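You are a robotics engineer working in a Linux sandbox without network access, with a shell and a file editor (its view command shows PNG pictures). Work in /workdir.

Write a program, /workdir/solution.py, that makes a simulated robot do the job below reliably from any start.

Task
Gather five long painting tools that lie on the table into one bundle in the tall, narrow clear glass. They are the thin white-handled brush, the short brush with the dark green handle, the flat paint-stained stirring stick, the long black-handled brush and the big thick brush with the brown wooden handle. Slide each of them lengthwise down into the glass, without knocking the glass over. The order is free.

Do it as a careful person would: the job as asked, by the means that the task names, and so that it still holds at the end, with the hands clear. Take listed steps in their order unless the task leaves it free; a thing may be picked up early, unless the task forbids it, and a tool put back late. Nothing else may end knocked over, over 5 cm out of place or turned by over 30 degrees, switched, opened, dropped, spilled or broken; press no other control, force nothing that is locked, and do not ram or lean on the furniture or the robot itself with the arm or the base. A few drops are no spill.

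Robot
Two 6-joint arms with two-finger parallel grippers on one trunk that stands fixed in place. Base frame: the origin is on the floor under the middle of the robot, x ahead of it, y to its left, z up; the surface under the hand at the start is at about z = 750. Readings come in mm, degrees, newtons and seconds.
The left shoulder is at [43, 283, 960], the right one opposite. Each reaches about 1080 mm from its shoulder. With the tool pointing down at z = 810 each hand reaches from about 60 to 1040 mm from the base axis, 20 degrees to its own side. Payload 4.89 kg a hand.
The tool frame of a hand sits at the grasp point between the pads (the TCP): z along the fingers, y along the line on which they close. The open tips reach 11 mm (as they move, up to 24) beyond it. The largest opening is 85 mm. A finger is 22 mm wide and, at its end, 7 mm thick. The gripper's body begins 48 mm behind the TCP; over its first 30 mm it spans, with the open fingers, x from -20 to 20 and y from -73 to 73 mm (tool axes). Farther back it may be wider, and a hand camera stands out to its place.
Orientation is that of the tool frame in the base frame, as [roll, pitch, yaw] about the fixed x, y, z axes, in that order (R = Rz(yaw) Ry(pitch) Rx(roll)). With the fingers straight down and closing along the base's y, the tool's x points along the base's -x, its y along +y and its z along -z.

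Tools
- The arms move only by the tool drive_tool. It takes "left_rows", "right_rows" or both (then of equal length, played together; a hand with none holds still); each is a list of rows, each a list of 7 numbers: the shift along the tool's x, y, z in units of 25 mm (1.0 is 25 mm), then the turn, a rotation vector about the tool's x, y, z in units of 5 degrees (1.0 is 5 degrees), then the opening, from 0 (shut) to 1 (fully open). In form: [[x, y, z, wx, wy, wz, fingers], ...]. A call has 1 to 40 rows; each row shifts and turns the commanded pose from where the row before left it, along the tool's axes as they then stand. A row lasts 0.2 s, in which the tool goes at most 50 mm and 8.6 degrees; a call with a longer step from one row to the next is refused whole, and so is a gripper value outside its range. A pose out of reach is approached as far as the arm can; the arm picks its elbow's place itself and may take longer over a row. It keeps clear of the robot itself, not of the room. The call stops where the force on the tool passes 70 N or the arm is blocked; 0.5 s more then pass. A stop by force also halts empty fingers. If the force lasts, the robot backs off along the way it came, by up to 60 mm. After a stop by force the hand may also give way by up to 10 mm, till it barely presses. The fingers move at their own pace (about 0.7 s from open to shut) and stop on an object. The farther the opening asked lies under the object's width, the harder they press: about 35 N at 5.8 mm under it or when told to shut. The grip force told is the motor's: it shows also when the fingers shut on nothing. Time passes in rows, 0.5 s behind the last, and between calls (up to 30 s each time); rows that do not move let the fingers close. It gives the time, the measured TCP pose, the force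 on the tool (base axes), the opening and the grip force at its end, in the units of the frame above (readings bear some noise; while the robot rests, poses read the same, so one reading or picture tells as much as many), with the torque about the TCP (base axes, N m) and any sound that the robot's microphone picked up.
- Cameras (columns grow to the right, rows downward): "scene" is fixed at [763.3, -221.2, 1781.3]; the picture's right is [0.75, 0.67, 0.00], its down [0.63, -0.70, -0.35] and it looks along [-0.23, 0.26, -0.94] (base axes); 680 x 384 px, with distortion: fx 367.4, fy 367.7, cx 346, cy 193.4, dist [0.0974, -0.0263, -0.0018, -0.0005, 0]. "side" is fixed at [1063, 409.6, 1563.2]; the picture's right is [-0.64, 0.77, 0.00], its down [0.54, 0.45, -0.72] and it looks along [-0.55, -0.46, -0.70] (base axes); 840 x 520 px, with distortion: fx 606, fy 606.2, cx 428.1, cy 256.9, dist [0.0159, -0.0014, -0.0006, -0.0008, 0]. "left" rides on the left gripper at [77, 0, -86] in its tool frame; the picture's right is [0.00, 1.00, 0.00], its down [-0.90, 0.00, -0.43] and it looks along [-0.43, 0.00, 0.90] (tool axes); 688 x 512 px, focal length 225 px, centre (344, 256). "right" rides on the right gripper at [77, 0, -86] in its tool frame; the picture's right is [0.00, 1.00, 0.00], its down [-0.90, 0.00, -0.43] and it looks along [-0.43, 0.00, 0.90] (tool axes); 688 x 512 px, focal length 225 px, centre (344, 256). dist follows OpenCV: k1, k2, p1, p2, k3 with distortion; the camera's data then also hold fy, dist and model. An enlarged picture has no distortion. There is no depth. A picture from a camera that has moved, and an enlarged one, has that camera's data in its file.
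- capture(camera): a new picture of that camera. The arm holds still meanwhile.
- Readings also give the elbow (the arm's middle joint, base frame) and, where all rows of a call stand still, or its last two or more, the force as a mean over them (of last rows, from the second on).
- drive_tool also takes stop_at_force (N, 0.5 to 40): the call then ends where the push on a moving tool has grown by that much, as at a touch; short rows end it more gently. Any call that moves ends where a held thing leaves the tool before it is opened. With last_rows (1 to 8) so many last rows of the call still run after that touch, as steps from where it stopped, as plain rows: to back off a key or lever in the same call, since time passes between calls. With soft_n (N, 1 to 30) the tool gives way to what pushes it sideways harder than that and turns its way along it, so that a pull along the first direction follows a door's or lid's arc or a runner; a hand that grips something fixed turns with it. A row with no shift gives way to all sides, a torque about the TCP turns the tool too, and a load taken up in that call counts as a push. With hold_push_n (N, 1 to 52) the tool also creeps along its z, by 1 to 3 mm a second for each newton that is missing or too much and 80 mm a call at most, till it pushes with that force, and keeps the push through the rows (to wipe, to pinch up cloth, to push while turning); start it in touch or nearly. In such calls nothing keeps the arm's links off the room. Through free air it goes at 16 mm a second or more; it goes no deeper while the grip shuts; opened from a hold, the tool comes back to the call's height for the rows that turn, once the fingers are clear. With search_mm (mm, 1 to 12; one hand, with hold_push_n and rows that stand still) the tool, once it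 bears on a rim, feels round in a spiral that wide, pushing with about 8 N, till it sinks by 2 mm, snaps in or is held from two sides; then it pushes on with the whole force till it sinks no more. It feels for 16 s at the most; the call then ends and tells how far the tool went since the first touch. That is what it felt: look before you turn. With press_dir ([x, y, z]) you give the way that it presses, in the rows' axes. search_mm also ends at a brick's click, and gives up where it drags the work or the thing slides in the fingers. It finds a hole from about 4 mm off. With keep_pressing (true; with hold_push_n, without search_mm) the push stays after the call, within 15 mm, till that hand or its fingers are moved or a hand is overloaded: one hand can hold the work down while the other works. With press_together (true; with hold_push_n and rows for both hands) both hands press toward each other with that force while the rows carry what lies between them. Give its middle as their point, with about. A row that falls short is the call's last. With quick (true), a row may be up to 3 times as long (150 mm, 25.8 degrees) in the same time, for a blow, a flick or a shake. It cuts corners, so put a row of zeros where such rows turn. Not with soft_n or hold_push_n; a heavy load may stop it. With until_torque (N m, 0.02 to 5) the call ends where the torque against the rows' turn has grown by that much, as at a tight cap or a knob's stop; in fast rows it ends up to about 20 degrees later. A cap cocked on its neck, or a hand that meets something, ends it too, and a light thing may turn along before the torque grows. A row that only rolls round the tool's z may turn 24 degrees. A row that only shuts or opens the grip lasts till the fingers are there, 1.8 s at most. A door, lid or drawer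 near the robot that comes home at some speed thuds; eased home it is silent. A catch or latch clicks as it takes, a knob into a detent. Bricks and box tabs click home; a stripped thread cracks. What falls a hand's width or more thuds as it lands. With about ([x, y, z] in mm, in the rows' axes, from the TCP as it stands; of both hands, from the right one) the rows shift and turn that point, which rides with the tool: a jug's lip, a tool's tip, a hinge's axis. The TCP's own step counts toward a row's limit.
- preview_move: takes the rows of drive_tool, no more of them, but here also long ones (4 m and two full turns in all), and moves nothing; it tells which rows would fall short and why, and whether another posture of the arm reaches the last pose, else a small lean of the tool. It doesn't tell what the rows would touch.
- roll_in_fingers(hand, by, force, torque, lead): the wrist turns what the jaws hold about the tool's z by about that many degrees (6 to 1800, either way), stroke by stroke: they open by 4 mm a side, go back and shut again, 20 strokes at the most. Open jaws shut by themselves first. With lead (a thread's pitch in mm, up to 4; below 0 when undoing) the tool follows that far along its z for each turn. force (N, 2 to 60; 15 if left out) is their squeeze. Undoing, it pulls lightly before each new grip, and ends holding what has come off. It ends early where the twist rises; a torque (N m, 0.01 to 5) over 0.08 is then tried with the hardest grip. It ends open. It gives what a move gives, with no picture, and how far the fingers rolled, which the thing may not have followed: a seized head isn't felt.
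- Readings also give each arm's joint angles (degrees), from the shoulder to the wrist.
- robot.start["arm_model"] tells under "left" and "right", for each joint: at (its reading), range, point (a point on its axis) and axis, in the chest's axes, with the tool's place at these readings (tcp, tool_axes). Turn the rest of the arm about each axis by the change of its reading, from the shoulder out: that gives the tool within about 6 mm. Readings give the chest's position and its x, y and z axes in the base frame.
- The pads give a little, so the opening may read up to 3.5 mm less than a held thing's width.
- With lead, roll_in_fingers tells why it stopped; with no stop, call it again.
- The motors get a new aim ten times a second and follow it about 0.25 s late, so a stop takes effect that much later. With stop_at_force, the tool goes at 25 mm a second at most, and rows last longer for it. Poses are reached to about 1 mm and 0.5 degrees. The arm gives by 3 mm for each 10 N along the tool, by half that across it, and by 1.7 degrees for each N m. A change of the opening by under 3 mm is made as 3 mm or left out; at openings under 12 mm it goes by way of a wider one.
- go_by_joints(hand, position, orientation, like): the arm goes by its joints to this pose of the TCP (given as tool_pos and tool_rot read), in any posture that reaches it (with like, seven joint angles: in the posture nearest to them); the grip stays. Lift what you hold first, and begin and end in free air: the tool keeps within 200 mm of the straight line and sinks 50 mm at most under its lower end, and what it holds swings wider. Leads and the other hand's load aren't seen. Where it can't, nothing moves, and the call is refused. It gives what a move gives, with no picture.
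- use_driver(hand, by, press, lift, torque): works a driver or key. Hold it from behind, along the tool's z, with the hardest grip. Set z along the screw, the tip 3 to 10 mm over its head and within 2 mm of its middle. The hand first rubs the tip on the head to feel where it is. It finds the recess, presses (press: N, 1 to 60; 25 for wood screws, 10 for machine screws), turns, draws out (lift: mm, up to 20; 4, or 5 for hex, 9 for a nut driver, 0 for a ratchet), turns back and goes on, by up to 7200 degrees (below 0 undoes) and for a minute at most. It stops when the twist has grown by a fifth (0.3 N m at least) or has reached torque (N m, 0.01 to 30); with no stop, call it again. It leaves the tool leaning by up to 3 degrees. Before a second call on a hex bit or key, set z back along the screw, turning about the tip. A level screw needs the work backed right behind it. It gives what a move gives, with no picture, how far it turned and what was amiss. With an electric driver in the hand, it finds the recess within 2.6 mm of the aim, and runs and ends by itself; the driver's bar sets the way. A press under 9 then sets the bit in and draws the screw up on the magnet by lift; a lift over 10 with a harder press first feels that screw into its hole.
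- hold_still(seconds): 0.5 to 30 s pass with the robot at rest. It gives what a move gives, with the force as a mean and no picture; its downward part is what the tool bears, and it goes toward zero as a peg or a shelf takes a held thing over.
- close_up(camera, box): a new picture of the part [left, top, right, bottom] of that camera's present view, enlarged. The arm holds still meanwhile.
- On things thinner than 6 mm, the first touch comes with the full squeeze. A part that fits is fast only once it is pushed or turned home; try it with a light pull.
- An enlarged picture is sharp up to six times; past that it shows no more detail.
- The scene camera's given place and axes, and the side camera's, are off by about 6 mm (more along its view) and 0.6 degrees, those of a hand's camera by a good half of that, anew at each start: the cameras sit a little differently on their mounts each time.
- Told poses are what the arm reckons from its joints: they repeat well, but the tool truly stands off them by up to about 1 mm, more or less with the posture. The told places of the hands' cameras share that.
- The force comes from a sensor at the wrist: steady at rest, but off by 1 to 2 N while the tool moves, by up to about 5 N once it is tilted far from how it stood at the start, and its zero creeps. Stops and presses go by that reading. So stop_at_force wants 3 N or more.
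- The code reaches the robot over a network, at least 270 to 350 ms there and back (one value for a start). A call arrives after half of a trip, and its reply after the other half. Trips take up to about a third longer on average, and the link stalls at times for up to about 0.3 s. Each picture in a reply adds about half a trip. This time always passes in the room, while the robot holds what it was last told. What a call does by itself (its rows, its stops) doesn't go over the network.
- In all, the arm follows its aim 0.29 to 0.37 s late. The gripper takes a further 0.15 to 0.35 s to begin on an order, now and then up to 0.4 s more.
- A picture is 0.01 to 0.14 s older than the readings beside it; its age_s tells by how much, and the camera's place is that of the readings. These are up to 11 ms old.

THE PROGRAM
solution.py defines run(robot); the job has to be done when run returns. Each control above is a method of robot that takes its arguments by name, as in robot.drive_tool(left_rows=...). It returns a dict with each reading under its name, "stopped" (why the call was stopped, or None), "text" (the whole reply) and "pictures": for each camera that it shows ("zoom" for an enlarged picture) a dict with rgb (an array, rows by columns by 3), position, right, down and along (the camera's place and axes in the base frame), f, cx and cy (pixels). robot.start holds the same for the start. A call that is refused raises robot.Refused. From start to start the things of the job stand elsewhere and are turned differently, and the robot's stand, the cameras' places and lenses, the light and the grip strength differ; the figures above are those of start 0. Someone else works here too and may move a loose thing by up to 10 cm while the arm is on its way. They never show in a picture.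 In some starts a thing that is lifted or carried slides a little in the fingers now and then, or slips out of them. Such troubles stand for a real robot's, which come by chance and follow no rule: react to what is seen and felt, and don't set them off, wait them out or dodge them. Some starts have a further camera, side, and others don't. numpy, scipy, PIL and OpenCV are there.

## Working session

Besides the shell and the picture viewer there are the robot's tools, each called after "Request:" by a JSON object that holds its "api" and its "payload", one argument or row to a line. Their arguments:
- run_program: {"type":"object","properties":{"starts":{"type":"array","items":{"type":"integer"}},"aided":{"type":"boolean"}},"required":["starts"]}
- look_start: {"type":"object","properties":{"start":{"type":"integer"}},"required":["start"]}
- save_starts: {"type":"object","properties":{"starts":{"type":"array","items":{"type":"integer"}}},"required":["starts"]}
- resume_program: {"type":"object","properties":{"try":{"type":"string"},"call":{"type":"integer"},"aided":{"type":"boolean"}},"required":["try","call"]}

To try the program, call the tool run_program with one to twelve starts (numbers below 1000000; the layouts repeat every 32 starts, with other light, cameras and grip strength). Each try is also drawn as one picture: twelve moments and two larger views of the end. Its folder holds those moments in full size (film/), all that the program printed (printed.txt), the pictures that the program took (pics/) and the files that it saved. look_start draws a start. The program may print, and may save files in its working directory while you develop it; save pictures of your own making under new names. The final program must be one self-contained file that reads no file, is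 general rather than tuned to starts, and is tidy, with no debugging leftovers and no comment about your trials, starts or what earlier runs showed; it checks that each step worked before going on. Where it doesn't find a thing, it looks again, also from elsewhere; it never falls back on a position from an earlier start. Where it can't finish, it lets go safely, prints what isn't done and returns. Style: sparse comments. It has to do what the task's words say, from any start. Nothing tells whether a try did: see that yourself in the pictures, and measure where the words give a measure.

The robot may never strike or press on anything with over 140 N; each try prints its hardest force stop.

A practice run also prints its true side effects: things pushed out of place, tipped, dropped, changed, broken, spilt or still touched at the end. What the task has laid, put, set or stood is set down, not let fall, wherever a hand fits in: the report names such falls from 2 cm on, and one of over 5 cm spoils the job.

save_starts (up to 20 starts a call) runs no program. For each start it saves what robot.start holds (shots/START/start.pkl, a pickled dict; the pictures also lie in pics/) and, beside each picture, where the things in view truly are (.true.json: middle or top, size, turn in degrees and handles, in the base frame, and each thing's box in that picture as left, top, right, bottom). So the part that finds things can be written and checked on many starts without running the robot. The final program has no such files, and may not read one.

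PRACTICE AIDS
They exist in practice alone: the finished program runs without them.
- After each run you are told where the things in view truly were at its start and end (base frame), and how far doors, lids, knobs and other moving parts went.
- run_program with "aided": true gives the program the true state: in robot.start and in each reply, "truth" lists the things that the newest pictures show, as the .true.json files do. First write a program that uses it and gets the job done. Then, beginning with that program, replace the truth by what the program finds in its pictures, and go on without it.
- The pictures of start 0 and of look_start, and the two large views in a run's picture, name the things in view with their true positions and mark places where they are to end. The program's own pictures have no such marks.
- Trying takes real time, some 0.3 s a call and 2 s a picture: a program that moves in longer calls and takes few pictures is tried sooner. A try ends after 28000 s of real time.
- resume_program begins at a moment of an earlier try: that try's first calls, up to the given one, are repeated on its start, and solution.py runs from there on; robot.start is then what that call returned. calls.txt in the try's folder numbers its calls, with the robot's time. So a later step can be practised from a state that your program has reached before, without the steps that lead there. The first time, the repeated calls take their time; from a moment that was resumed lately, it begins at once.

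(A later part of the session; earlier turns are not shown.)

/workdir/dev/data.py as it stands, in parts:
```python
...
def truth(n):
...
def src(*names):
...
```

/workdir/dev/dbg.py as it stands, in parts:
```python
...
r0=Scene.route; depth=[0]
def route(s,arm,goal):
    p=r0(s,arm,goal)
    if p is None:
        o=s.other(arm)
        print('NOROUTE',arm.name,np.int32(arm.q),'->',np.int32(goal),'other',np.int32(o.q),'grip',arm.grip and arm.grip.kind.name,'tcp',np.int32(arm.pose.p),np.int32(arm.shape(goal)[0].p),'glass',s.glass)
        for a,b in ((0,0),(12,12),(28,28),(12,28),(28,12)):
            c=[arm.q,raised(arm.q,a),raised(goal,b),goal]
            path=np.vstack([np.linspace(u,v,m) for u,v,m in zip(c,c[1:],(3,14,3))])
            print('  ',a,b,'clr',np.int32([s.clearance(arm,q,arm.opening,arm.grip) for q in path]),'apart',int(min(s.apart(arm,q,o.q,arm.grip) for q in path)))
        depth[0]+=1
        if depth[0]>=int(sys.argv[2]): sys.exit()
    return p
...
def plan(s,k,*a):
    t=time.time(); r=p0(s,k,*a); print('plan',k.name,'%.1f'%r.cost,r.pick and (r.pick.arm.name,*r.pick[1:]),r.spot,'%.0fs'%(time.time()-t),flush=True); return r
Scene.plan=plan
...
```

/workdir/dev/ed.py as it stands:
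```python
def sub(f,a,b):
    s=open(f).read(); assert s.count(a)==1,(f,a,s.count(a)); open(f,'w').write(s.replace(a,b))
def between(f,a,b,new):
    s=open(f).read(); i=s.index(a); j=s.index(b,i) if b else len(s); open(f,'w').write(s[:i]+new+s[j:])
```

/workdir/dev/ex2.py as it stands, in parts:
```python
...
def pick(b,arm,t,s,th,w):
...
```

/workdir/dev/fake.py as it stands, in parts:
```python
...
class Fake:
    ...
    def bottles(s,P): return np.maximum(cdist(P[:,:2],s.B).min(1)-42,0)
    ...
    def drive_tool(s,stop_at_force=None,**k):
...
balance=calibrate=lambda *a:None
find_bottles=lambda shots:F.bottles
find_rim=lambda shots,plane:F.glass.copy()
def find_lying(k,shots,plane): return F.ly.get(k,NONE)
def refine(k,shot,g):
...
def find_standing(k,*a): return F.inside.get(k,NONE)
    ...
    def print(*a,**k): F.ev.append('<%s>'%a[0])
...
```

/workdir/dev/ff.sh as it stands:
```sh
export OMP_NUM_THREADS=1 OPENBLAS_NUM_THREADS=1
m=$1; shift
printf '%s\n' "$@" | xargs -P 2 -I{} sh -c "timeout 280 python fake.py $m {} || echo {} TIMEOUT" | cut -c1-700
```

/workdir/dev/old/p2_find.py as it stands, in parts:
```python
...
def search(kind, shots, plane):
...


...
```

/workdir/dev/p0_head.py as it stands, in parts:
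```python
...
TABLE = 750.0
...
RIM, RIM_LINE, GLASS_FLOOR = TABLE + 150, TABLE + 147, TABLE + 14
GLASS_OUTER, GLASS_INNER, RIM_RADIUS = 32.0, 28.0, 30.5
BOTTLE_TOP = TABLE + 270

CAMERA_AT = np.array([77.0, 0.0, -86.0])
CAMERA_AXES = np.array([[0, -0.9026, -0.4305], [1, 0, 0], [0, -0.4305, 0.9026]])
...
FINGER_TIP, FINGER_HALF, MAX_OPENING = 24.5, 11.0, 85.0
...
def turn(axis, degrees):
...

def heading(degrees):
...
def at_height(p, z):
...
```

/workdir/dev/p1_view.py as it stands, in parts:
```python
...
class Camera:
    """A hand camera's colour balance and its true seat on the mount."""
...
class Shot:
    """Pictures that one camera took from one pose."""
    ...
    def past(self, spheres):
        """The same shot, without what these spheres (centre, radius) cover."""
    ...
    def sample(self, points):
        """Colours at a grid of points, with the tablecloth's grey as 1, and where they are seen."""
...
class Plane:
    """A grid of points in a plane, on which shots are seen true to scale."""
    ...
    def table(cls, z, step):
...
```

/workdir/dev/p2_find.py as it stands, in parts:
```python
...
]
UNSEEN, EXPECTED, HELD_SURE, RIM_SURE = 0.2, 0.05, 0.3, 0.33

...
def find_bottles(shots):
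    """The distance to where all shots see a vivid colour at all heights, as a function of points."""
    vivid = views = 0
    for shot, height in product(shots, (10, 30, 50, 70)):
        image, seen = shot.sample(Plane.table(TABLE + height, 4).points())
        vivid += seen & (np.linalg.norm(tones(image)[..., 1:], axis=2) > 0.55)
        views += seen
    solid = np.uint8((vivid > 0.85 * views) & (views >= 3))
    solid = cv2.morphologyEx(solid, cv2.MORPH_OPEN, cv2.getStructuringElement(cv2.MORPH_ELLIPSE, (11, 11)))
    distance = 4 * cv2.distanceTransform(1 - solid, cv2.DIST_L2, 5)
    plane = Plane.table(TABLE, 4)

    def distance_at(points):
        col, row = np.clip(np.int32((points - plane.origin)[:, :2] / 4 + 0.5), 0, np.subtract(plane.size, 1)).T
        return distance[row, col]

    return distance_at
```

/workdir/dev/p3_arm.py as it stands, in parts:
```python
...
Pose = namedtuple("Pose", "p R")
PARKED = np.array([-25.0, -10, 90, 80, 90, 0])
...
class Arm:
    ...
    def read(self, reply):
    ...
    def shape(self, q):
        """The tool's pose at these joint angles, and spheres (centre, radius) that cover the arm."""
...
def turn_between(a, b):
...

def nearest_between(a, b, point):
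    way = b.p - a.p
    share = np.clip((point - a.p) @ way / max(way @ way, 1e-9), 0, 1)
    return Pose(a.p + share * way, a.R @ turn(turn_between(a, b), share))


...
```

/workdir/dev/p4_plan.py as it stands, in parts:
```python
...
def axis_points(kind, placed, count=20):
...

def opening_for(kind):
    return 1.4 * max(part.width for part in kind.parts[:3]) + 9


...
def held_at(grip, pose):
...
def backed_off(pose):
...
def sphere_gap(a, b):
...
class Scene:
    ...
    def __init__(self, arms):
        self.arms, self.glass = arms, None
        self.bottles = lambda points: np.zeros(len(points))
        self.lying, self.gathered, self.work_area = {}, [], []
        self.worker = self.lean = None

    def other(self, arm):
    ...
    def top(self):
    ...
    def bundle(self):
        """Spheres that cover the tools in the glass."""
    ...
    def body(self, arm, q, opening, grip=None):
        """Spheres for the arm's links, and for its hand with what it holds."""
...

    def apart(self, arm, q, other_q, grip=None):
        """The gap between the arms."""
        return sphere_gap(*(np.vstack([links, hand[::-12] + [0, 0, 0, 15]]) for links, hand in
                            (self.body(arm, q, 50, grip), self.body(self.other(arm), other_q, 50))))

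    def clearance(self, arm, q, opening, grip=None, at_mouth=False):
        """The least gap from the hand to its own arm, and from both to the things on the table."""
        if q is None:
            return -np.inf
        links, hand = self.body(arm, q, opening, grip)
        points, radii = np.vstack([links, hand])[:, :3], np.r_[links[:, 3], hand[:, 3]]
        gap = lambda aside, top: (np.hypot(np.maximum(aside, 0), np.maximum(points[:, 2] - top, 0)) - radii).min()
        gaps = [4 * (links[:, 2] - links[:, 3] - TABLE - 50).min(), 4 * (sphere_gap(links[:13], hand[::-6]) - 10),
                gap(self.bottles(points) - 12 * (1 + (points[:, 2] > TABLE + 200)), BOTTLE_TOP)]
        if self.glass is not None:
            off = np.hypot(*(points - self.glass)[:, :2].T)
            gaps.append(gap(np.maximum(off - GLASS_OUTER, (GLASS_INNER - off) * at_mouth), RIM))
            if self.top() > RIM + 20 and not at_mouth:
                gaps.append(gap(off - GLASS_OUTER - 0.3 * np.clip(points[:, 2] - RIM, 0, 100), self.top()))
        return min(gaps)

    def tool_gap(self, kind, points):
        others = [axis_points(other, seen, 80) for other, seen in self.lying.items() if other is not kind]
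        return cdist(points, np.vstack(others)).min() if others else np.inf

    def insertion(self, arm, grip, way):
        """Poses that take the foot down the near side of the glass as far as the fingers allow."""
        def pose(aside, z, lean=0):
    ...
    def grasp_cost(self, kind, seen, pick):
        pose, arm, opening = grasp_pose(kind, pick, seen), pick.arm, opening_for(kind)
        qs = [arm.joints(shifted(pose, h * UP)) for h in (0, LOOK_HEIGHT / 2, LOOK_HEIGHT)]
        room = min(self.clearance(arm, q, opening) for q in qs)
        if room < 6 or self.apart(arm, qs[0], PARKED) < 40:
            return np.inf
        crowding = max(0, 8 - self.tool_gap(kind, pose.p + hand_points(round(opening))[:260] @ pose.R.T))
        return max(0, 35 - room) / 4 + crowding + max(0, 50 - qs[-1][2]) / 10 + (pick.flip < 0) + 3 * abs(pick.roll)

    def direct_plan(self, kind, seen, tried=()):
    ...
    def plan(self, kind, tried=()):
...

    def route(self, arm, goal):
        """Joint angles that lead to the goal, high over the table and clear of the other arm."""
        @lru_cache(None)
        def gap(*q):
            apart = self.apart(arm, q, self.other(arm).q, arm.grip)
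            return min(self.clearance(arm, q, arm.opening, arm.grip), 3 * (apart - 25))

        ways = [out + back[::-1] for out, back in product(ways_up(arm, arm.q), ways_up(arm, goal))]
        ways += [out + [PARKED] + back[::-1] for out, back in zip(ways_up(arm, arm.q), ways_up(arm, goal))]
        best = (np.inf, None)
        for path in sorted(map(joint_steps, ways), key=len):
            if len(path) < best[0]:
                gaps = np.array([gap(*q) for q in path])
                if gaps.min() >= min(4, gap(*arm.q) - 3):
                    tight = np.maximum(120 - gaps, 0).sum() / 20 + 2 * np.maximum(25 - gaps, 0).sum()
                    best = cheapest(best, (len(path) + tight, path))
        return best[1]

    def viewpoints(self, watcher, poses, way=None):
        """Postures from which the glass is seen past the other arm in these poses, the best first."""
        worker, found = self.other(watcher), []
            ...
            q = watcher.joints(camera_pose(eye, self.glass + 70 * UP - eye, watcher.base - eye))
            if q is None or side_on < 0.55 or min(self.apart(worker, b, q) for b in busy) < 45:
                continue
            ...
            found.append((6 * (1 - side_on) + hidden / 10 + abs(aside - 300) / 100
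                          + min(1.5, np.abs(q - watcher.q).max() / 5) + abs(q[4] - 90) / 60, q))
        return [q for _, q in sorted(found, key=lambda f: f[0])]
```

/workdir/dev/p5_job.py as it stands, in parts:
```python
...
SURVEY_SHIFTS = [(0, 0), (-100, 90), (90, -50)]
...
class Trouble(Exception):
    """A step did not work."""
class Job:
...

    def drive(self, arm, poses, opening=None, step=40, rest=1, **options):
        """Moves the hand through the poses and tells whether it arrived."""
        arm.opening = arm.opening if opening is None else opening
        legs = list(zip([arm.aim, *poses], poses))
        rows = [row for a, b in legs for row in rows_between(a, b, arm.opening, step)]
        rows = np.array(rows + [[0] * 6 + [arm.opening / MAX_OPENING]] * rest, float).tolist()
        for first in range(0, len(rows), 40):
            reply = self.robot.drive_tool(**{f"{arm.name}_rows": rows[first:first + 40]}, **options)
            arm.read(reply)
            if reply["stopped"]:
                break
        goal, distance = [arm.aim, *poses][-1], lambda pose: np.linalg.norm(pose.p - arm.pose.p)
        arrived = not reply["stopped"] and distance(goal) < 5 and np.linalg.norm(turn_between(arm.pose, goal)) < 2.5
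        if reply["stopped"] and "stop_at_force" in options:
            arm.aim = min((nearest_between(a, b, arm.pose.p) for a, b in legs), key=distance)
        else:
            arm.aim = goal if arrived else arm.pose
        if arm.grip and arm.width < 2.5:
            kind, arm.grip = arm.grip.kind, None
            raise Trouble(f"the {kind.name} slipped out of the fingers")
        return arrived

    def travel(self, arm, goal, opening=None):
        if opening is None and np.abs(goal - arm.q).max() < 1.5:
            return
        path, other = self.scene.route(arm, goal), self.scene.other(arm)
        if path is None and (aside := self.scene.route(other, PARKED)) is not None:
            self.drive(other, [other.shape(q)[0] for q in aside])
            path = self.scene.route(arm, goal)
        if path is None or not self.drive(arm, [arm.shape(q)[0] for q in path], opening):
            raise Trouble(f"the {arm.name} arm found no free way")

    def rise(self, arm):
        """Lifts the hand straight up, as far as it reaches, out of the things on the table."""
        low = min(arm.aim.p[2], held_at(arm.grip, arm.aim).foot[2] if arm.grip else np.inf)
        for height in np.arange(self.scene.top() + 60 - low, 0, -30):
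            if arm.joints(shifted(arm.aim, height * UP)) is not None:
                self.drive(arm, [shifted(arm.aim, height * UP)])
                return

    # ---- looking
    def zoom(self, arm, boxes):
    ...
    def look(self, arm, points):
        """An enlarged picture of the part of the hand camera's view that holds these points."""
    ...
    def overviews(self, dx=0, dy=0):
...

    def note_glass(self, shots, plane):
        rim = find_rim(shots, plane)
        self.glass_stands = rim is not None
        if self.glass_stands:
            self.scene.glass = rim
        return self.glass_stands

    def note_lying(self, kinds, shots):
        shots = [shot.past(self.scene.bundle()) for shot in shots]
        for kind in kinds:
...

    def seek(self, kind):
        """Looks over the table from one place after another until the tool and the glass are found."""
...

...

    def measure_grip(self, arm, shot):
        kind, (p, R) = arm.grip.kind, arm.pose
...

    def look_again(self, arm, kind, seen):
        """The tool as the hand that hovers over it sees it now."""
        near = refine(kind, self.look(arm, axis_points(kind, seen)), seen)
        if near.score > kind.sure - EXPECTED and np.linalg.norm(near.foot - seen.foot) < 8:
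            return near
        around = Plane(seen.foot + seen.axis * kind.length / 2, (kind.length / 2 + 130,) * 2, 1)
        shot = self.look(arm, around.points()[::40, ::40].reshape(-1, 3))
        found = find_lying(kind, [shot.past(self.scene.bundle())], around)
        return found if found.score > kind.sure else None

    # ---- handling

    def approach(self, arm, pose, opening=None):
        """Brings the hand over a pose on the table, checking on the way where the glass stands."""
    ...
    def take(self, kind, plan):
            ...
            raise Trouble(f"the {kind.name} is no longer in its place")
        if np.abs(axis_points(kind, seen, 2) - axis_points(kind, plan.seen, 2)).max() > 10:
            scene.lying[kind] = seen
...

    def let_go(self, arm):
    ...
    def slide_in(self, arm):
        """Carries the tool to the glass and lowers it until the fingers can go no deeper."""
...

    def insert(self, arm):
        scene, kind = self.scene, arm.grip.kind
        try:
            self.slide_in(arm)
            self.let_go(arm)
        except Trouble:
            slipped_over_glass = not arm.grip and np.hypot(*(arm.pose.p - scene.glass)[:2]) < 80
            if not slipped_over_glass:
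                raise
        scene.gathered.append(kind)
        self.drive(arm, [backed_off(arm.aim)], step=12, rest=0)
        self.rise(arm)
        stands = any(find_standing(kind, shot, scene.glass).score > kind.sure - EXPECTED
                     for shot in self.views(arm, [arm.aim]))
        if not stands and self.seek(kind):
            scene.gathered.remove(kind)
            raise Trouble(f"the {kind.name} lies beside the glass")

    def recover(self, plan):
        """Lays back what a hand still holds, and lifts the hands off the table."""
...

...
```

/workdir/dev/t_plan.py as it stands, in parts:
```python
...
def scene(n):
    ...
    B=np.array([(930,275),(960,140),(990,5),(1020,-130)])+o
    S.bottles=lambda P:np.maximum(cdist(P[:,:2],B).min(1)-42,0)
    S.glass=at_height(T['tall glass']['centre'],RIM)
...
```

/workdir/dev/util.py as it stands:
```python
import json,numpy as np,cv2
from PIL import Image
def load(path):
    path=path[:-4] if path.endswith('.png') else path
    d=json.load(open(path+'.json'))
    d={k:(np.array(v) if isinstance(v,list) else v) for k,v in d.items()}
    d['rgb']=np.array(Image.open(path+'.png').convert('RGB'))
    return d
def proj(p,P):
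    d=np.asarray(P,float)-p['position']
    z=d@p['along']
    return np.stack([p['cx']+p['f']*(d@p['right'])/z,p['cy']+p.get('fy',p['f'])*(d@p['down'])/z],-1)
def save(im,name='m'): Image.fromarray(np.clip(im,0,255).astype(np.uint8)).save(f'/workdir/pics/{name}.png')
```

View /workdir/runs/010_start55/film/11_627s.png

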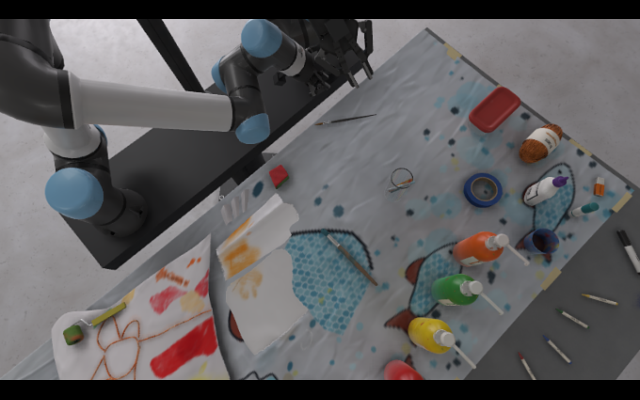

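```bash
cd /workdir/dev; cat p0_head.py p1_view.py p2_find.py p3_arm.py p4_plan.py p5_job.py > ../solution.py; cat >> ../solution.py <<'E'


def run(robot):
    import pickle
    job=Job(robot); L,R=job.arms; rng=np.random.default_rng(1); out=[]
    job.travel(L,PARKED,20); job.travel(R,PARKED,20)
    for i in range(240):
        arm=job.arms[i%2]
        if i<140: g=rng.uniform([20,-85,40,-40,25,-160],[130,50,155,230,155,160])
        elif i<200: g=rng.uniform([-60,-60,110,-55,22,-168],[30,50,160,235,158,168])
        else: g=rng.uniform([-60,-60,30,-55,22,-168],[30,40,140,235,158,168])
        Q=np.linspace(arm.q,g,41)[1:]
        P=[arm.aim]+[arm.shape(q)[0] for q in Q]
        rows=[[*map(float,a.R.T@(b.p-a.p)/25),*map(float,turn_between(a,b)/5),20/85] for a,b in zip(P,P[1:])]
        try: t=robot.preview_move(**{arm.name+'_rows':rows})['text']
        except robot.Refused as e: t='REFUSED '+str(e)
        out.append((arm.name,Q,t))
    pickle.dump(out,open('probe.pkl','wb')); print(out[0][2]); print(out[3][2])
E
grep -n "look_again big" ../runs/010*/log.txt
```

```text
../runs/010_start33/log.txt:270:145  434.9 look_again big wooden brush 0.46 c=[691.1  38.3 756. ] az 169.7 el 0.0 d [0.7 0.8 0. ]
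../runs/010_start36/log.txt:302:169  514.5 look_again big wooden brush 0.54 c=[701.1  -1.  756. ] az -9.4 el 0.0 d [-0.3  1.   0. ]
../runs/010_start45/log.txt:218:113  325.5 look_again big wooden brush 0.47 c=[866.9  12.8 756. ] az -40.0 el 0.0 d [1.9 0.6 0. ]
../runs/010_start50/log.txt:248:129  372.6 look_again big wooden brush 0.45 c=[851.8  97.6 756. ] az -64.7 el 0.0 d [0.5 0.7 0. ]
../runs/010_start59/log.txt:239:124  349.3 look_again big wooden brush 0.41 c=[800.7  62.2 756. ] az -31.6 el 0.0 d [1.3 1.2 0. ]
```

Request:
{"api": "run_program", "payload": {
  "starts": [0],
  "aided": true
}}

```text
start 0: the program ran to its end; ended at 89 s after 242 calls; force stops 0; side effects: none; picture: runs/011_start0/film.png
truly, at the start (base frame, mm): white brush middle [730.0, -176.0, 753.0], turned -21.0 degrees; tall glass middle [693.0, 91.0, 825.0], turned 68.0 degrees; green brush middle [720.0, -203.0, 753.0], turned -13.0 degrees; stirring stick middle [605.0, 248.0, 752.0], turned -168.0 degrees; art brush middle [465.0, 77.0, 755.0], turned 147.0 degrees; big wooden brush middle [614.0, -45.0, 756.0], turned -168.0 degrees; folded kitchen paper middle [437.0, -174.0, 761.0], its own corners [[478.0, -328.0, 751.0], [502.0, -54.0, 750.0], [362.0, -23.0, 750.0], [377.0, -289.0, 751.0]], 100% lying open; used kitchen paper middle [608.0, -277.0, 751.0], its own corners [[498.0, -338.0, 750.0], [703.0, -395.0, 750.0], [719.0, -195.0, 758.0], [531.0, -128.0, 750.0]], 100% lying open
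truly, at the end (base frame, mm): white brush middle [730.0, -176.0, 753.0], turned -21.0 degrees; tall glass middle [693.0, 91.0, 825.0], turned 68.0 degrees; green brush middle [720.0, -203.0, 753.0], turned -13.0 degrees; stirring stick middle [605.0, 248.0, 752.0], turned -168.0 degrees; art brush middle [465.0, 77.0, 755.0], turned 147.0 degrees; big wooden brush middle [614.0, -45.0, 756.0], turned -168.0 degrees; foam paint roller middle [330.0, -627.0, 815.0], turned 92.0 degrees
left hand would fall short: row 32, 35, 36, 37, 38, 39, 40 (row 32: the arm would meet the other arm; short by 9.0 mm and 1.0 degrees; no clear posture reaches the last pose from here)
right hand would fall short: row 37, 38, 39, 40 (row 37: the arm would meet the robot's body; short by 8.0 mm and 2.0 degrees; no clear posture reaches the last pose from here; it does with the tool turned by [11.0, 4.0, -9.0] degrees about the base axes)
```

```bash
cd /workdir/dev; cat > t.py <<'E'
from t_plan import *
import re,collections
S=scene(0); A=dict(zip(('left','right'),S.arms))
out=pickle.load(open('/workdir/runs/011_start0/probe.pkl','rb'))
def gaps(arm,q):
    links,hand=S.body(arm,q,20); B=np.vstack([links,hand])
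    d=np.hypot(B[:,0]+88,B[:,1])-B[:,3]; i=d.argmin()
    bar=np.hypot(np.maximum(B[6:,0]-165,0),np.maximum(B[6:,2]-810,0))-B[6:,3]
    return dict(mast=d.min(),mz=B[i,2],mi=i,bar=bar.min(),apart=S.apart(arm,q,PARKED),own=sphere_gap(links[:13],hand[::-6]),own2=sphere_gap(links[:6],links[16:]),base=(np.hypot(*(B[13:,:2]-arm.base[:2]).T)-B[13:,3])[B[13:,2]<1050].min(initial=999))
R=collections.defaultdict(list); ok=[]
for h,Q,t in out:
    m=re.search(r'\(row (\d+): ([^;]*);',t); n=int(m[1])-1 if m else 40
    if m: R[m[2]].append((h,Q[n],gaps(A[h],Q[n])))
    elif 'short' in t or 'REF' in t: print(t)
    ok+=[(Q[i],gaps(A[h],Q[i])) for i in range(max(0,n-6),n)]
for k,v in R.items():
    print(k,len(v))
    for h,q,g in v[:42]: print('   ',h[0],np.int32(q),' '.join('%s %d'%x for x in g.items()))
for k in ('mast','bar','apart','own','own2','base'): print(k,np.int32(sorted(g[k] for q,g in ok)[:8]))
E
python t.py
```

```text
the arm would meet the other arm 14
    l [ 56  32  63 188  70 -19] mast 160 mz 1317 mi 5 bar 417 apart -20 own 148 own2 258 base 999
    l [ 54  20  75  82  43 -30] mast 187 mz 1357 mi 5 bar 291 apart -34 own 184 own2 258 base 999
    l [  68   18   75  160   93 -103] mast 188 mz 1362 mi 5 bar 460 apart 25 own 121 own2 271 base 999
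    l [  51    4   63   66   38 -110] mast 219 mz 1416 mi 1193 bar 521 apart 9 own 212 own2 259 base 999
    r [ 61  29  82 142  47 -80] mast 148 mz 1329 mi 5 bar 238 apart -37 own 185 own2 266 base 807
    r [ 71  19  82 188 122 122] mast 163 mz 1373 mi 19 bar 394 apart 27 own 63 own2 262 base 999
    l [ 67  33  46  13 115 -29] mast 122 mz 1313 mi 5 bar 368 apart 11 own -2 own2 226 base 999
    l [71  6 87 87 87 80] mast 107 mz 1356 mi 16 bar 265 apart 19 own 139 own2 257 base 999
    r [ 67  32  84  96 145 -85] mast 126 mz 1318 mi 5 bar 197 apart -21 own 29 own2 258 base 569
    r [ 69  22 105 177 110  71] mast 143 mz 1095 mi 16 bar 219 apart -40 own 104 own2 260 base 606
    r [ 67  23  66 189 117 -95] mast 161 mz 1348 mi 5 bar 464 apart 33 own 71 own2 258 base 999
    r [  67   22   75  124  131 -109] mast 171 mz 1353 mi 5 bar 396 apart 15 own 47 own2 261 base 999
    r [ 69  39  48   2 151 132] mast 100 mz 1286 mi 5 bar 307 apart -31 own -5 own2 257 base 999
    r [66 12 60 84 96 74] mast 165 mz 1481 mi 16 bar 432 apart 7 own 125 own2 258 base 999
the arm would meet the robot's body 59
    r [ 87 -26 100 -12 117   9] mast 156 mz 1346 mi 19 bar 472 apart 373 own -18 own2 145 base 999
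    r [ 37 -46 123  39  88 142] mast 213 mz 1131 mi 1647 bar 247 apart 378 own 4 own2 108 base 999
    l [73  4 97 50 61 97] mast 11 mz 1071 mi 660 bar 248 apart 80 own 176 own2 262 base 999
    l [ 21 -13  92 -18 107 107] mast 245 mz 960 mi 0 bar 486 apart 392 own -5 own2 142 base 999
    l [ 96 -25 105 -16 109 113] mast 180 mz 1311 mi 19 bar 450 apart 367 own -9 own2 126 base 999
    r [ 87  26 111  35 118 -76] mast -8 mz 949 mi 18 bar 89 apart 142 own 50 own2 183 base 196
    l [ 90 -66 128  15  76 -49] mast 337 mz 1256 mi 19 bar 238 apart 559 own -11 own2 59 base 245
    r [ 83  -1 123  58  94 -75] mast 13 mz 1099 mi 19 bar 138 apart 223 own 57 own2 152 base 161
    l [ 84  28 123  58  83 -42] mast 7 mz 1008 mi 16 bar 27 apart 214 own 61 own2 152 base 184
    l [ 85  11 119 141  99  96] mast 2 mz 1125 mi 17 bar 63 apart 85 own 115 own2 209 base 448
    r [ 62 -15  60  88  62 -85] mast 67 mz 1625 mi 1533 bar 507 apart 189 own 162 own2 258 base 999
    r [ 58 -21  81 139  63  40] mast 75 mz 1568 mi 1661 bar 493 apart 201 own 183 own2 265 base 999
    r [ 74   6  98  47  78 123] mast 18 mz 1090 mi 1633 bar 228 apart 75 own 140 own2 253 base 312
    l [ 35  42 123  59 106 -34] mast 228 mz 1085 mi 2 bar -4 apart 313 own 65 own2 160 base 116
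    l [ 83   8 104  47 118 -61] mast 15 mz 1242 mi 16 bar 200 apart 130 own 44 own2 238 base 238
    r [  83   13  109  158  131 -110] mast 12 mz 1146 mi 16 bar 227 apart -21 own 47 own2 242 base 596
    l [ 74  -3  65  19  87 -88] mast 74 mz 1403 mi 1530 bar 485 apart 186 own 85 own2 230 base 999
    l [ 67   4  65  -8  46 115] mast 15 mz 1450 mi 1257 bar 513 apart 140 own 148 own2 205 base 999
    l [ 60 -49 118 150  61  27] mast 57 mz 1433 mi 75 bar 376 apart 234 own 183 own2 213 base 999
    r [ 67   0  84 219  78 -60] mast 106 mz 1576 mi 1530 bar 522 apart 147 own 124 own2 208 base 999
    l [ 72 -18  76  48 132 107] mast 87 mz 1570 mi 19 bar 500 apart 282 own 54 own2 263 base 999
    l [ 26 -25 125  37  98 -84] mast 246 mz 960 mi 0 bar 234 apart 375 own -2 own2 94 base 104
    l [ 61 -21  88 131  71   3] mast 98 mz 1528 mi 1505 bar 493 apart 113 own 161 own2 263 base 999
    l [ 67  -9  88 175 124 -67] mast 111 mz 1550 mi 19 bar 516 apart 208 own 34 own2 276 base 999
    l [ 88  10 129  36 105  89] mast 36 mz 1094 mi 16 bar 117 apart 261 own 4 own2 75 base 77
    r [ 67  20 125  19  79  -9] mast 114 mz 1001 mi 17 bar 85 apart 193 own -16 own2 75 base 178
    r [67  1 88  0 59 55] mast 15 mz 1325 mi 1660 bar 405 apart 150 own 129 own2 188 base 999
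    l [ 82  23 113 125 110  17] mast 25 mz 1064 mi 16 bar 0 apart 78 own 90 own2 226 base 417
    r [ 63 -14  73  16 125  54] mast 126 mz 1517 mi 19 bar 508 apart 259 own 23 own2 245 base 999
    l [ 96 -19 129  57  95 -41] mast 90 mz 1158 mi 19 bar 160 apart 345 own 12 own2 114 base 120
    l [ 75 -36 134  69  89 -71] mast 133 mz 1219 mi 19 bar 147 apart 336 own 20 own2 105 base 151
    l [ 51  17 121 101  90 -81] mast 200 mz 1365 mi 5 bar 0 apart 182 own 109 own2 202 base 313
    l [  87   28  143   62   62 -105] mast 102 mz 964 mi 16 bar -10 apart 343 own 9 own2 46 base 126
    l [ 72  20 138  15 125  75] mast 95 mz 1004 mi 16 bar 64 apart 277 own -10 own2 30 base 69
    r [ 34 -39 139  61  67  58] mast 151 mz 1093 mi 1661 bar 141 apart 347 own 13 own2 63 base 158
    r [ 62  32 133 205  83  69] mast 138 mz 1318 mi 5 bar 0 apart 74 own 149 own2 164 base 273
    r [ 50  11  46 -24  33 111] mast 49 mz 1464 mi 32 bar 515 apart 98 own 168 own2 201 base 999
    l [ 52 -40 129  47 119 -39] mast 186 mz 1239 mi 19 bar 230 apart 336 own 34 own2 114 base 34
    r [ 37 -28  65   0 128  94] mast 231 mz 1598 mi 19 bar 472 apart 429 own -17 own2 213 base 999
    l [ 63   6 135  66 115  75] mast 132 mz 980 mi 19 bar 58 apart 245 own 61 own2 106 base 78
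    r [ 47   3 122  17  85 -36] mast 185 mz 1129 mi 1465 bar 200 apart 261 own -19 own2 82 base 243
    r [ 67  25  88   0  59 -49] mast 20 mz 1183 mi 295 bar 227 apart 40 own 93 own2 186 base 999
joint 1 at its end (1 is at the shoulder) 1
    r [  27  -77   64   -2  152 -159] mast 247 mz 960 mi 0 bar 186 apart 476 own -3 own2 251 base 999
mast [ 0  8 17 21 24 24 27 27]
bar [-4  0  0  0  0  0  0  0]
apart [-12 -10  -9  -9  -3  -3   5   9]
own [-28 -27 -26 -25 -23 -23 -23 -20]
own2 [27 27 27 28 31 34 36 36]
base [46 57 70 73 75 76 78 79]
```

```bash
cd /workdir/dev && python - <<'E'
from ed import *
between('p4_plan.py','    def apart(','    def tool_gap','''    def apart(self, arm, q, other_q, grip=None):
        """The gap between the arms."""
        bodies = self.body(arm, q, 50, grip), self.body(self.other(arm), other_q, 50)
        return sphere_gap(*(np.vstack([links, hand[::-12] + [0, 0, 0, 15]]) for links, hand in bodies)) - 35

    def clearance(self, arm, q, opening, grip=None, at_mouth=False):
        """The least gap from the arm to itself, to the robot's stand and to the things on the table."""
        if q is None:
            return -np.inf
        links, hand = self.body(arm, q, opening, grip)
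        x, y, z, radius = np.vstack([links[8:], hand]).T

        def gap(aside, top):
            return (np.hypot(np.maximum(aside, 0), np.maximum(z - top, 0)) - radius).min()

        stand = (gap(np.hypot(x - MAST_X, y) - np.interp(z, (1250, 1450), (40, 150)), np.inf), gap(x - BAR_X, BAR_TOP),
                 gap(np.hypot(x - arm.base[0], np.abs(y) - abs(arm.base[1])) - 100, arm.base[2] + 90))
        gaps = [4 * min(*stand, sphere_gap(links[:13], hand[::-6]) - 18, (links[:, 2] - links[:, 3] - TABLE - 50).min()),
                gap(self.bottles(x, y) - 12 * (1 + (z > TABLE + 200)), BOTTLE_TOP)]
        if self.glass is not None:
            off = np.hypot(x - self.glass[0], y - self.glass[1])
            gaps.append(gap(np.maximum(off - GLASS_OUTER, (GLASS_INNER - off) * at_mouth), RIM))
            if self.top() > RIM + 20 and not at_mouth:
                gaps.append(gap(off - GLASS_OUTER - 0.3 * np.clip(z - RIM, 0, 100), self.top()))
        return min(gaps)

''')
sub('p4_plan.py','lambda points: np.zeros(len(points))','lambda x, y: 0 * x')
sub('p2_find.py','''    def distance_at(points):
        col, row = np.clip(np.int32((points - plane.origin)[:, :2] / 4 + 0.5), 0, np.subtract(plane.size, 1)).T
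''','''    def distance_at(x, y):
        col, row = np.clip(np.int32((np.c_[x, y] - plane.origin[:2]) / 4 + 0.5), 0, np.subtract(plane.size, 1)).T
''')
sub('p2_find.py','as a function of points','as a function of x and y')
sub('p0_head.py','BOTTLE_TOP = TABLE + 270\n','BOTTLE_TOP = TABLE + 270\nMAST_X, BAR_X, BAR_TOP = -88.0, 175.0, 820.0\n')
sub('p4_plan.py','''        if room < 6 or self.apart(arm, qs[0], PARKED) < 40:
            return np.inf
''','''        if room < 6 or (apart := min(self.apart(arm, q, PARKED) for q in qs[::2])) < 20:
            return np.inf
''')
sub('p4_plan.py','''        return max(0, 35 - room) / 4 + crowding + max(0, 50 - qs[-1][2]) / 10 + (pick.flip < 0) + 3 * abs(pick.roll)
''','''        strain = max(0, 50 - qs[-1][2]) / 10 + max(0, 120 - apart) / 20
        return max(0, 35 - room) / 4 + crowding + strain + (pick.flip < 0) + 3 * abs(pick.roll)
''')
sub('p4_plan.py','def route(self, arm, goal):','def route(self, arm, goal, slack=0):')
sub('p4_plan.py','3 * (apart - 25))','3 * (apart + slack))')
sub('p4_plan.py','for b in busy) < 45:','for b in busy) < 20:')
sub('p4_plan.py','''+ abs(q[4] - 90) / 60, q))''','''+ abs(q[4] - 90) / 60 + abs(q[0]) / 60, q))''')
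sub('p4_plan.py','''            if q is None or side_on < 0.55 or min(self.apart(worker, b, q) for b in busy) < 20:
                continue
''','''            if (q is None or side_on < 0.55 or self.clearance(watcher, q, 30) < 40
                    or min(self.apart(worker, b, q) for b in busy) < 20):
                continue
''')
between('p5_job.py','    def drive(','    def rise(','''    def drive(self, arm, poses, opening=None, step=40, rest=1, **options):
        """Moves the hand through the poses and tells whether it arrived."""
        arm.opening = arm.opening if opening is None else opening
        path = [arm.aim]
        for pose in poses:
            path += steps_between(path[-1], pose, step)
        path += path[-1:] * rest
        for first in range(0, len(path) - 1, 40):
            legs = list(zip(path[first:], path[first + 1:first + 41]))
            rows = [row_between(a, b, arm.opening) for a, b in legs]
            reply = self.robot.drive_tool(**{f"{arm.name}_rows": rows}, **options)
            arm.read(reply)
            arm.aim = legs[-1][1]
            arrived = (not reply["stopped"] and np.linalg.norm(arm.aim.p - arm.pose.p) < 5
                       and np.linalg.norm(turn_between(arm.aim, arm.pose)) < 2.5)
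            if not arrived:
                touched = reply["stopped"] and "stop_at_force" in options
                arm.aim = nearest_on(legs, arm.pose.p) if touched else arm.pose
                break
        if arm.grip and arm.width < 2.5:
            kind, arm.grip = arm.grip.kind, None
            raise Trouble(f"the {kind.name} slipped out of the fingers")
        return arrived

    def follow(self, arm, goal, opening=None, slack=0):
        """Takes the arm to a posture if there is a free route, and tells whether it got there."""
        if opening is None and np.abs(goal - arm.q).max() < 1.5:
            return True
        path = self.scene.route(arm, goal, slack)
        return path is not None and self.drive(arm, [arm.shape(q)[0] for q in path], opening)

    def travel(self, arm, goal, opening=None):
        """Takes the arm to a posture, if need be after parking the arms."""
        to_park = [self.scene.other(arm), arm] * 2
        while not self.follow(arm, goal, opening):
            if not to_park:
                raise Trouble(f"the {arm.name} arm found no free way")
            self.rise(to_park[0])
            self.follow(to_park.pop(0), PARKED, slack=50)

''')
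between('p3_arm.py','def nearest_between',None,'''def between(a, b, share):
    return Pose(a.p + share * (b.p - a.p), a.R @ turn(turn_between(a, b), share))


def steps_between(a, b, step):
    count = int(max(np.linalg.norm(b.p - a.p) / step, np.linalg.norm(turn_between(a, b)) / 7)) + 1
    return [between(a, b, (i + 1) / count) for i in range(count)]


def nearest_on(legs, point):
    poses = [pose for a, b in legs for pose in steps_between(a, b, 0.25)]
    return min(poses, key=lambda pose: np.linalg.norm(pose.p - point))


def row_between(a, b, opening):
    return np.r_[(b.p - a.p) @ a.R / 25, turn_between(a, b) / 5, opening / MAX_OPENING].tolist()
''')
between('p5_job.py','    def note_glass','    def note_lying','''    def note_glass(self, shots, plane):
        rim = find_rim(shots, plane)
        if rim is not None:
            self.scene.glass, self.glass_stands = rim, True
        return rim is not None

''')
between('p5_job.py','    def seek','    def measure_grip','''    def seek(self, kind, shifts=SURVEY_SHIFTS):
        """Looks over the table from one place after another until the tool and the glass are found."""
        for shift in shifts:
            if kind in self.scene.lying and self.glass_stands:
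                break
            shots = self.overviews(*shift)
            self.note_glass(shots, Plane.table(RIM_LINE, 1))
            self.note_lying({kind, *self.scene.lying}, shots)
        return kind in self.scene.lying

    def post_watcher(self, arm, poses, way=None, skip=0):
        watcher = self.scene.other(arm)
        goals = self.scene.viewpoints(watcher, poses, way)
        goals = goals[skip:] + goals[:skip]
        if not goals:
            raise Trouble("there is no place to watch the glass from")
        if not any(self.follow(watcher, goal) for goal in goals[:4]):
            self.travel(watcher, goals[0])

    def views(self, arm, poses, way=None):
        """Shots of the glass and this arm's load by the other arm's camera, from one place after another."""
        seen = False
        for skip in (0, 3, 6):
            self.post_watcher(arm, poses, way, skip)
            glass, reach = self.scene.glass, 130 + 20 * skip
            points = [glass + reach * heading(angle) for angle in range(0, 360, 45)]
            points += [at_height(glass, z) for z in (TABLE, self.scene.top() + 30)]
            if way is not None:
                points += list(axis_points(arm.grip.kind, held_at(arm.grip, arm.pose), 2))
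            shot = self.look(self.scene.other(arm), np.array(points))
            if self.note_glass([shot], Plane(at_height(glass, RIM_LINE), (reach + 20, reach + 20), 1)):
                seen = True
                yield shot
        if not seen:
            self.glass_stands = False
            raise Trouble("the glass is not to be seen")

''')
between('p5_job.py','    def look_again','    # ---- handling','''    def look_again(self, arm, kind, seen):
        """The tool as the hand that hovers over it sees it now; in its old place a weaker match will do."""
        def merit(found):
            return found.score / kind.sure / (0.75 if offset(kind, found, seen) < 10 else 1)

        best = refine(kind, self.look(arm, axis_points(kind, seen)), seen)
        if merit(best) < 1.3:
            around = Plane(seen.foot + seen.axis * kind.length / 2, (kind.length / 2 + 130,) * 2, 1)
            shot = self.look(arm, around.points()[::40, ::40].reshape(-1, 3))
            best = max(best, find_lying(kind, [shot.past(self.scene.bundle())], around), key=merit)
        return best if merit(best) > 1 else None

''')
sub('p5_job.py','if np.abs(axis_points(kind, seen, 2) - axis_points(kind, plan.seen, 2)).max() > 10:','if offset(kind, seen, plan.seen) > 12:')
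sub('p4_plan.py','def opening_for','''def offset(kind, a, b):
    return np.linalg.norm(axis_points(kind, a, 2) - axis_points(kind, b, 2), axis=1).max()


def opening_for''')
between('p5_job.py','    def insert(','    def recover','''    def insert(self, arm):
        scene, kind, shifts = self.scene, arm.grip.kind, SURVEY_SHIFTS
        try:
            self.slide_in(arm)
            self.let_go(arm)
            shifts = shifts[:1]
        except Trouble:
            slipped_over_glass = not arm.grip and np.hypot(*(arm.pose.p - scene.glass)[:2]) < 80
            if not slipped_over_glass:
                raise
        scene.gathered.append(kind)
        self.drive(arm, [backed_off(arm.aim)], step=12, rest=0)
        self.rise(arm)
        standing = find_standing(kind, next(self.views(arm, [arm.aim])), scene.glass)
        if standing.score < 0.87 * kind.sure and self.seek(kind, shifts):
            scene.gathered.remove(kind)
            raise Trouble(f"the {kind.name} lies beside the glass")

''')
sub('p2_find.py','UNSEEN, EXPECTED, HELD_SURE, RIM_SURE = 0.2, 0.05, 0.3, 0.33','UNSEEN, HELD_SURE, RIM_SURE = 0.2, 0.28, 0.33')
sub('fake.py','find_bottles=lambda shots:F.bottles','find_bottles=lambda shots:lambda x,y:F.bottles(np.c_[x,y])')
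sub('t_plan.py','lambda P:np.maximum(cdist(P[:,:2],B)','lambda x,y:np.maximum(cdist(np.c_[x,y],B)')
E
cat > t.py <<'E'
from t_plan import *
import re
S=scene(0); S.glass=None; S.bottles=lambda x,y:0*x+999; A=dict(zip(('left','right'),S.arms))
out=pickle.load(open('/workdir/runs/011_start0/probe.pkl','rb')); r=[]
for h,Q,t in out:
    m=re.search(r'\(row (\d+): ([^;]*);',t)
    if m:
        q=Q[int(m[1])-1]; r.append((int(min(S.clearance(A[h],q,20),3*S.apart(A[h],q,PARKED))),m[2][-9:],np.int32(q).tolist()))
print(sorted(r)[-8:])
E
python t.py; bash ff.sh q 23 7 21 22 27 24; timeout 200 python dbg.py 109 3 n | tail -5
```

```text
[(0, "ot's body", [52, -40, 129, 47, 119, -39]), (0, "ot's body", [62, 32, 133, 205, 83, 69]), (0, "ot's body", [63, 6, 135, 66, 115, 75]), (0, "ot's body", [67, 1, 88, 0, 59, 55]), (0, "ot's body", [67, 25, 88, 0, 59, -49]), (0, "ot's body", [74, 6, 98, 47, 78, 123]), (9, "ot's body", [75, -36, 134, 69, 89, -71]), (77, "ot's body", [-43, -51, 120, 45, 92, 84])]
23 OK t414 pics52 zmax1279 cpu38 gre:r f37 sti:l f16 whi:r f10 laid bla bla:l f9 big:l f9
7 OK t361 pics47 zmax1279 cpu51 gre:r f37 sti:r f16 whi:r f10 bla:r f9 big:l f9
21 OK t362 pics47 zmax1279 cpu32 gre:r f37 sti:l f16 whi:r f10 bla:l f9 big:l f9
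22 OK t347 pics47 zmax1172 cpu35 gre:r f37 sti:l f19 whi:r f10 bla:l f9 big:l f9
27 OK t334 pics47 zmax1360 cpu35 gre:r f43 sti:l f19 whi:r f10 bla:r f9 big:l f30
24 OK t385 pics52 zmax1195 cpu45 gre:r f43 sti:l f19 whi:r f10 laid bla bla:l f9 big:l f9Traceback (most recent call last):
  File "/workdir/dev/dbg.py", line 22, in <module>
    G['F']=Fake(int(sys.argv[1]),len(sys.argv)>3); run(G['F']); print(G['F'].ev)
                                                   ~~~^^^^^^^^
  File "<string>", line 1116, in run
  File "<string>", line 1099, in gather_all
  File "<string>", line 856, in first_survey
  File "<string>", line 846, in aim_camera
  File "<string>", line 815, in travel
  File "<string>", line 809, in follow
TypeError: route() takes 3 positional arguments but 4 were given
```

```bash
cd /workdir/dev && python - <<'E'
from ed import *
sub('p4_plan.py','''            return (np.hypot(np.maximum(aside, 0), np.maximum(z - top, 0)) - radius).min()
''','''            outside = np.hypot(np.maximum(aside, 0), np.maximum(z - top, 0))
            return (np.where(outside > 0, outside, np.maximum(aside, z - top)) - radius).min()
''')
sub('dbg.py','def route(s,arm,goal):\n    p=r0(s,arm,goal)','def route(s,arm,goal,slack=0):\n    p=r0(s,arm,goal,slack)')
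sub('dbg.py',"r.spot,'%.0fs'","r.spot,np.int32(axis_points(k,s.lying[k],2)[:,:2]).tolist(),s.glass,'%.0fs'")
E
export OMP_NUM_THREADS=1 OPENBLAS_NUM_THREADS=1; (timeout 250 python dbg.py 109 3 n >/tmp/d1 2>&1; timeout 250 python dbg.py 114 3 n >/tmp/d3 2>&1)& timeout 500 python dbg.py 113 3 n > /tmp/d2 2>&1; wait; cut -c1-250 /tmp/d1 /tmp/d2 /tmp/d3
```

```text
plan green brush 7.0 ('right', 106, 20, 0, 1) None [[710, -139], [829, -166]] [775. 206. 900.] 13s
plan stirring stick 1.3 ('right', 142, 10, 0, 1) None [[628, 427], [605, 278]] [775. 206. 900.] 2s
plan white brush 0.7 ('right', 150, 10, 0, 1) None [[696, -93], [863, -158]] [775. 206. 900.] 1s
plan black brush 1.2 ('left', 175, 10, 0, 1) None [[410, 354], [359, 135]] [775. 206. 900.] 2s
plan big wooden brush 8.8 ('right', 195, 0, 1, 1) None [[769, 92], [958, -66]] [775. 206. 900.] 0s
Trying again: the big wooden brush has been moved.
plan big wooden brush inf None None [[908, -14], [834, 221]] [775. 206. 900.] 3s
plan big wooden brush inf None None [[908, -14], [834, 221]] [775. 206. 900.] 4s
Not done: big wooden brush.
['gre:r f43', 'sti:r f19', 'whi:r f10', 'bla:l f9', 'moved big']
plan green brush 4.4 ('right', 106, 30, 0, 1) None [[610, -189], [729, -216]] [459. 252. 900.] 10s
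plan stirring stick 0.4 ('right', 142, 10, 0, 1) None [[739, 148], [590, 133]] [459. 252. 900.] 2s
Trying again: the stirring stick slipped out of the fingers.
plan stirring stick 3.8 ('left', 142, 20, 0, 1) None [[805, 210], [666, 152]] [459. 252. 900.] 3s
NOROUTE right [ 34 -21 106 131  71 -16] -> [ 16  18  71  92  40 -30] other [  16   29  101  146  102 -142] grip None tcp [ 327   22 1301] [ 574   68 1205] glass [459. 252. 900.]
   0 0 clr [376 376 376 376 376 376 376 376 376 367 358 350 343 337 332 322 298 298 298 298] apart -24
   12 12 clr [376 376 376 376 376 376 376 376 376 376 376 376 376 376 376 376 376 376 366 298] apart -24
   28 28 clr [376 376 179 179 181 195 230 269 309 357 376 376 376 376 376 376 376 376 376 298] apart -24
   12 28 clr [376 376 376 376 376 376 376 376 376 376 376 376 376 376 376 376 376 376 376 298] apart -24
   28 12 clr [376 376 179 179 200 245 319 376 376 376 376 376 376 376 376 376 376 376 366 298] apart -24
NOROUTE right [ 34 -21 106 131  71 -16] -> [ 18  37  40  65  42 -38] other [  16   29  101  146  102 -142] grip None tcp [ 327   22 1301] [ 629   99 1194] glass [459. 252. 900.]
   0 0 clr [376 376 376 376 376 376 376 376 376 370 361 353 345 320 291 262 233 233 233 233] apart -42
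   12 12 clr [376 376 376 376 376 376 376 376 376 376 376 376 376 376 376 376 376 376 313 233] apart -42
   28 28 clr [376 376 179 179 169 200 235 280 341 376 376 376 376 376 376 376 376 376 376 233] apart -42
   12 28 clr [376 376 376 376 376 376 376 376 376 376 376 376 376 376 376 376 376 376 376 233] apart -42
   28 12 clr [376 376 179 179 188 248 319 376 376 376 376 376 376 376 376 376 376 376 313 233] apart -42
Trying again: the stirring stick slipped out of the fingers.
plan stirring stick 5.0 ('left', 142, 20, 0, -1) None [[533, 532], [514, 384]] [459. 252. 900.] 5s
Trying again: the stirring stick slipped out of the fingers.
plan stirring stick 7.5 ('left', 142, 30, 0, 1) None [[573, 514], [428, 550]] [459. 252. 900.] 3s
plan white brush 1.5 ('right', 150, 10, 0, 1) None [[596, -143], [763, -208]] [459. 252. 900.] 1s
plan black brush 1.5 ('right', 162, 10, 0, 1) None [[576, -34], [541, 188]] [459. 252. 900.] 2s
plan big wooden brush 3.5 ('right', 195, 0, 0, 1) None [[620, -84], [867, -79]] [459. 252. 900.] 1s
All five tools stand in the glass.
['gre:r f37', 'slip sti', 'slip sti', 'slip sti', 'sti:l f13', 'whi:r f10', 'bla:r f9', 'big:r f9']
plan green brush 7.0 ('right', 106, 20, 0, 1) None [[710, -139], [829, -166]] [504. 104. 900.] 12s
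Trying again: the green brush slipped out of the fingers.
plan green brush 2.8 ('right', 106, 30, 0, 1) None [[381, -382], [431, -493]] [504. 104. 900.] 6s
plan stirring stick 0.4 ('right', 142, 10, 0, 1) None [[499, 250], [486, 399]] [504. 104. 900.] 2s
NOROUTE left [  0  38  35  43  62 -45] -> [-29 -13 100  70  42 -60] other [ 45  46  66 119  82 131] grip None tcp [ 679  171 1158] [ 509  315 1210] glass [504. 104. 900.]
   0 0 clr [229 229 229 229 237 246 258 271 285 301 316 331 335 335 333 330 326 326 326 326] apart 0
   12 12 clr [229 302 343 343 354 362 369 375 375 375 375 375 375 372 366 358 349 349 336 326] apart 0
   28 28 clr [229 358 324 324 347 371 375 375 375 375 375 375 375 375 375 375 375 375 353 326] apart 0
   12 28 clr [229 302 343 343 362 375 375 375 375 375 375 375 375 375 375 375 375 375 353 326] apart 0
   28 12 clr [229 358 324 324 353 375 375 375 375 375 375 375 375 375 374 361 349 349 336 326] apart 0
Trying again: the stirring stick slipped out of the fingers.
plan stirring stick 1.6 ('right', 142, 10, 0, 1) None [[607, -10], [636, 136]] [504. 104. 900.] 3s
Trying again: the stirring stick slipped out of the fingers.
plan stirring stick 3.8 ('right', 142, 20, 0, 1) None [[646, -318], [672, -466]] [504. 104. 900.] 3s
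plan white brush 0.7 ('right', 150, 10, 0, 1) None [[696, -93], [863, -158]] [504. 104. 900.] 1s
plan black brush 1.5 ('right', 175, 10, 0, 1) None [[312, 345], [367, 126]] [504. 104. 900.] 2s
Trying again: the black brush slipped out of the fingers.
plan black brush 2.9 ('left', 175, 10, 0, 1) None [[347, 265], [390, 485]] [504. 104. 900.] 2s
Trying again: the black brush lies beside the glass.
plan black brush 4.3 ('left', 175, 20, 0, 1) None [[463, 68], [411, 287]] [504. 104. 900.] 4s
plan big wooden brush 6.3 ('right', 195, 20, 1, 1) None [[798, 210], [903, -12]] [504. 104. 900.] 0s
All five tools stand in the glass.
['slip gre', 'gre:r f37', 'slip sti', 'slip sti', 'sti:r f16', 'whi:r f10', 'slip bla', 'slip bla', 'bla:l f9', 'big:r f9']
```

```bash
cd /workdir/dev; python - <<'E'
from data import *
seen={}
for n in range(32):
    T=truth(n); o=np.array(T['green brush']['centre'][:2])-[720,-203]
    for k,t in T.items():
        if 'centre' in t and k not in seen and 'size' in t: seen[k]=(np.int32(np.array(t['centre'])-[*o,0]).tolist(),t.get('size'),t.get('foot_top_z'))
for k,v in sorted(seen.items(),key=lambda kv:kv[1][0][1]):
    if -560<v[0][1]<800 and v[0][0]<1150: print(k,*v)
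E
```

```text
green brush [720, -203, 753] [122.0, 6.0, 5.0] [750.0, 755.0]
white brush [730, -176, 753] [179.0, 6.0, 6.0] [750.0, 756.0]
big wooden brush [614, -45, 756] [247.0, 14.0, 12.0] [750.0, 762.0]
art brush [465, 77, 755] [225.0, 9.0, 10.0] [750.0, 760.0]
tall glass [693, 91, 825] [64.0, 62.0, 150.0] [750.0, 900.0]
green paint bottle [960, 140, 851] [80.0, 80.0, 203.0] [750.0, 953.0]
stirring stick [605, 248, 752] [150.0, 12.0, 4.0] [750.0, 754.0]
orange paint bottle [930, 275, 851] [80.0, 80.0, 203.0] [750.0, 953.0]
masking tape [830, 470, 762] [112.0, 112.0, 25.0] [750.0, 775.0]
glue bottle [950, 570, 837] [66.0, 42.0, 175.0] [750.0, 925.0]
lid [670, 690, 809] [170.0, 98.0, 17.0] [801.0, 818.0]
snap-lid box [670, 690, 780] [162.0, 90.0, 61.0] [750.0, 811.0]
```

```bash
cd /workdir/dev; cat > t.py <<'E'
from data import *
exec(src('p0_head','p1_view','p2_find'))
d='/workdir/runs/010_start36/'
import re
l=[x for x in open(d+'log.txt') if 'calibrate' in x][0]
a,b=re.search(r'(\[\[.*?\]\])(\[\[.*\]\])',l).groups(); a,b=eval(a),eval(b)
C=[Camera(),Camera()]
for c,s,g in zip(C,a,b): c.seat=np.array(s); c.gain=np.array(g)
z=[load(f) for f in sorted(glob.glob(d+'pics/*zoom.png'))[:12]]
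sh=[Shot(C[0],z[4:8]),Shot(C[1],z[8:12]),Shot(C[0],z[:1]),Shot(C[0],z[1:2]),Shot(C[1],z[2:3]),Shot(C[1],z[3:4])]
pl=Plane(np.array([650,70,750.]),(520,650),2.5)
ims=[s.sample(pl.points())[0][::-1]*125 for s in sh]
save(np.vstack([np.hstack(ims[:3]),np.hstack(ims[3:])]))
E
python t.py
```

```text
(no output)
```

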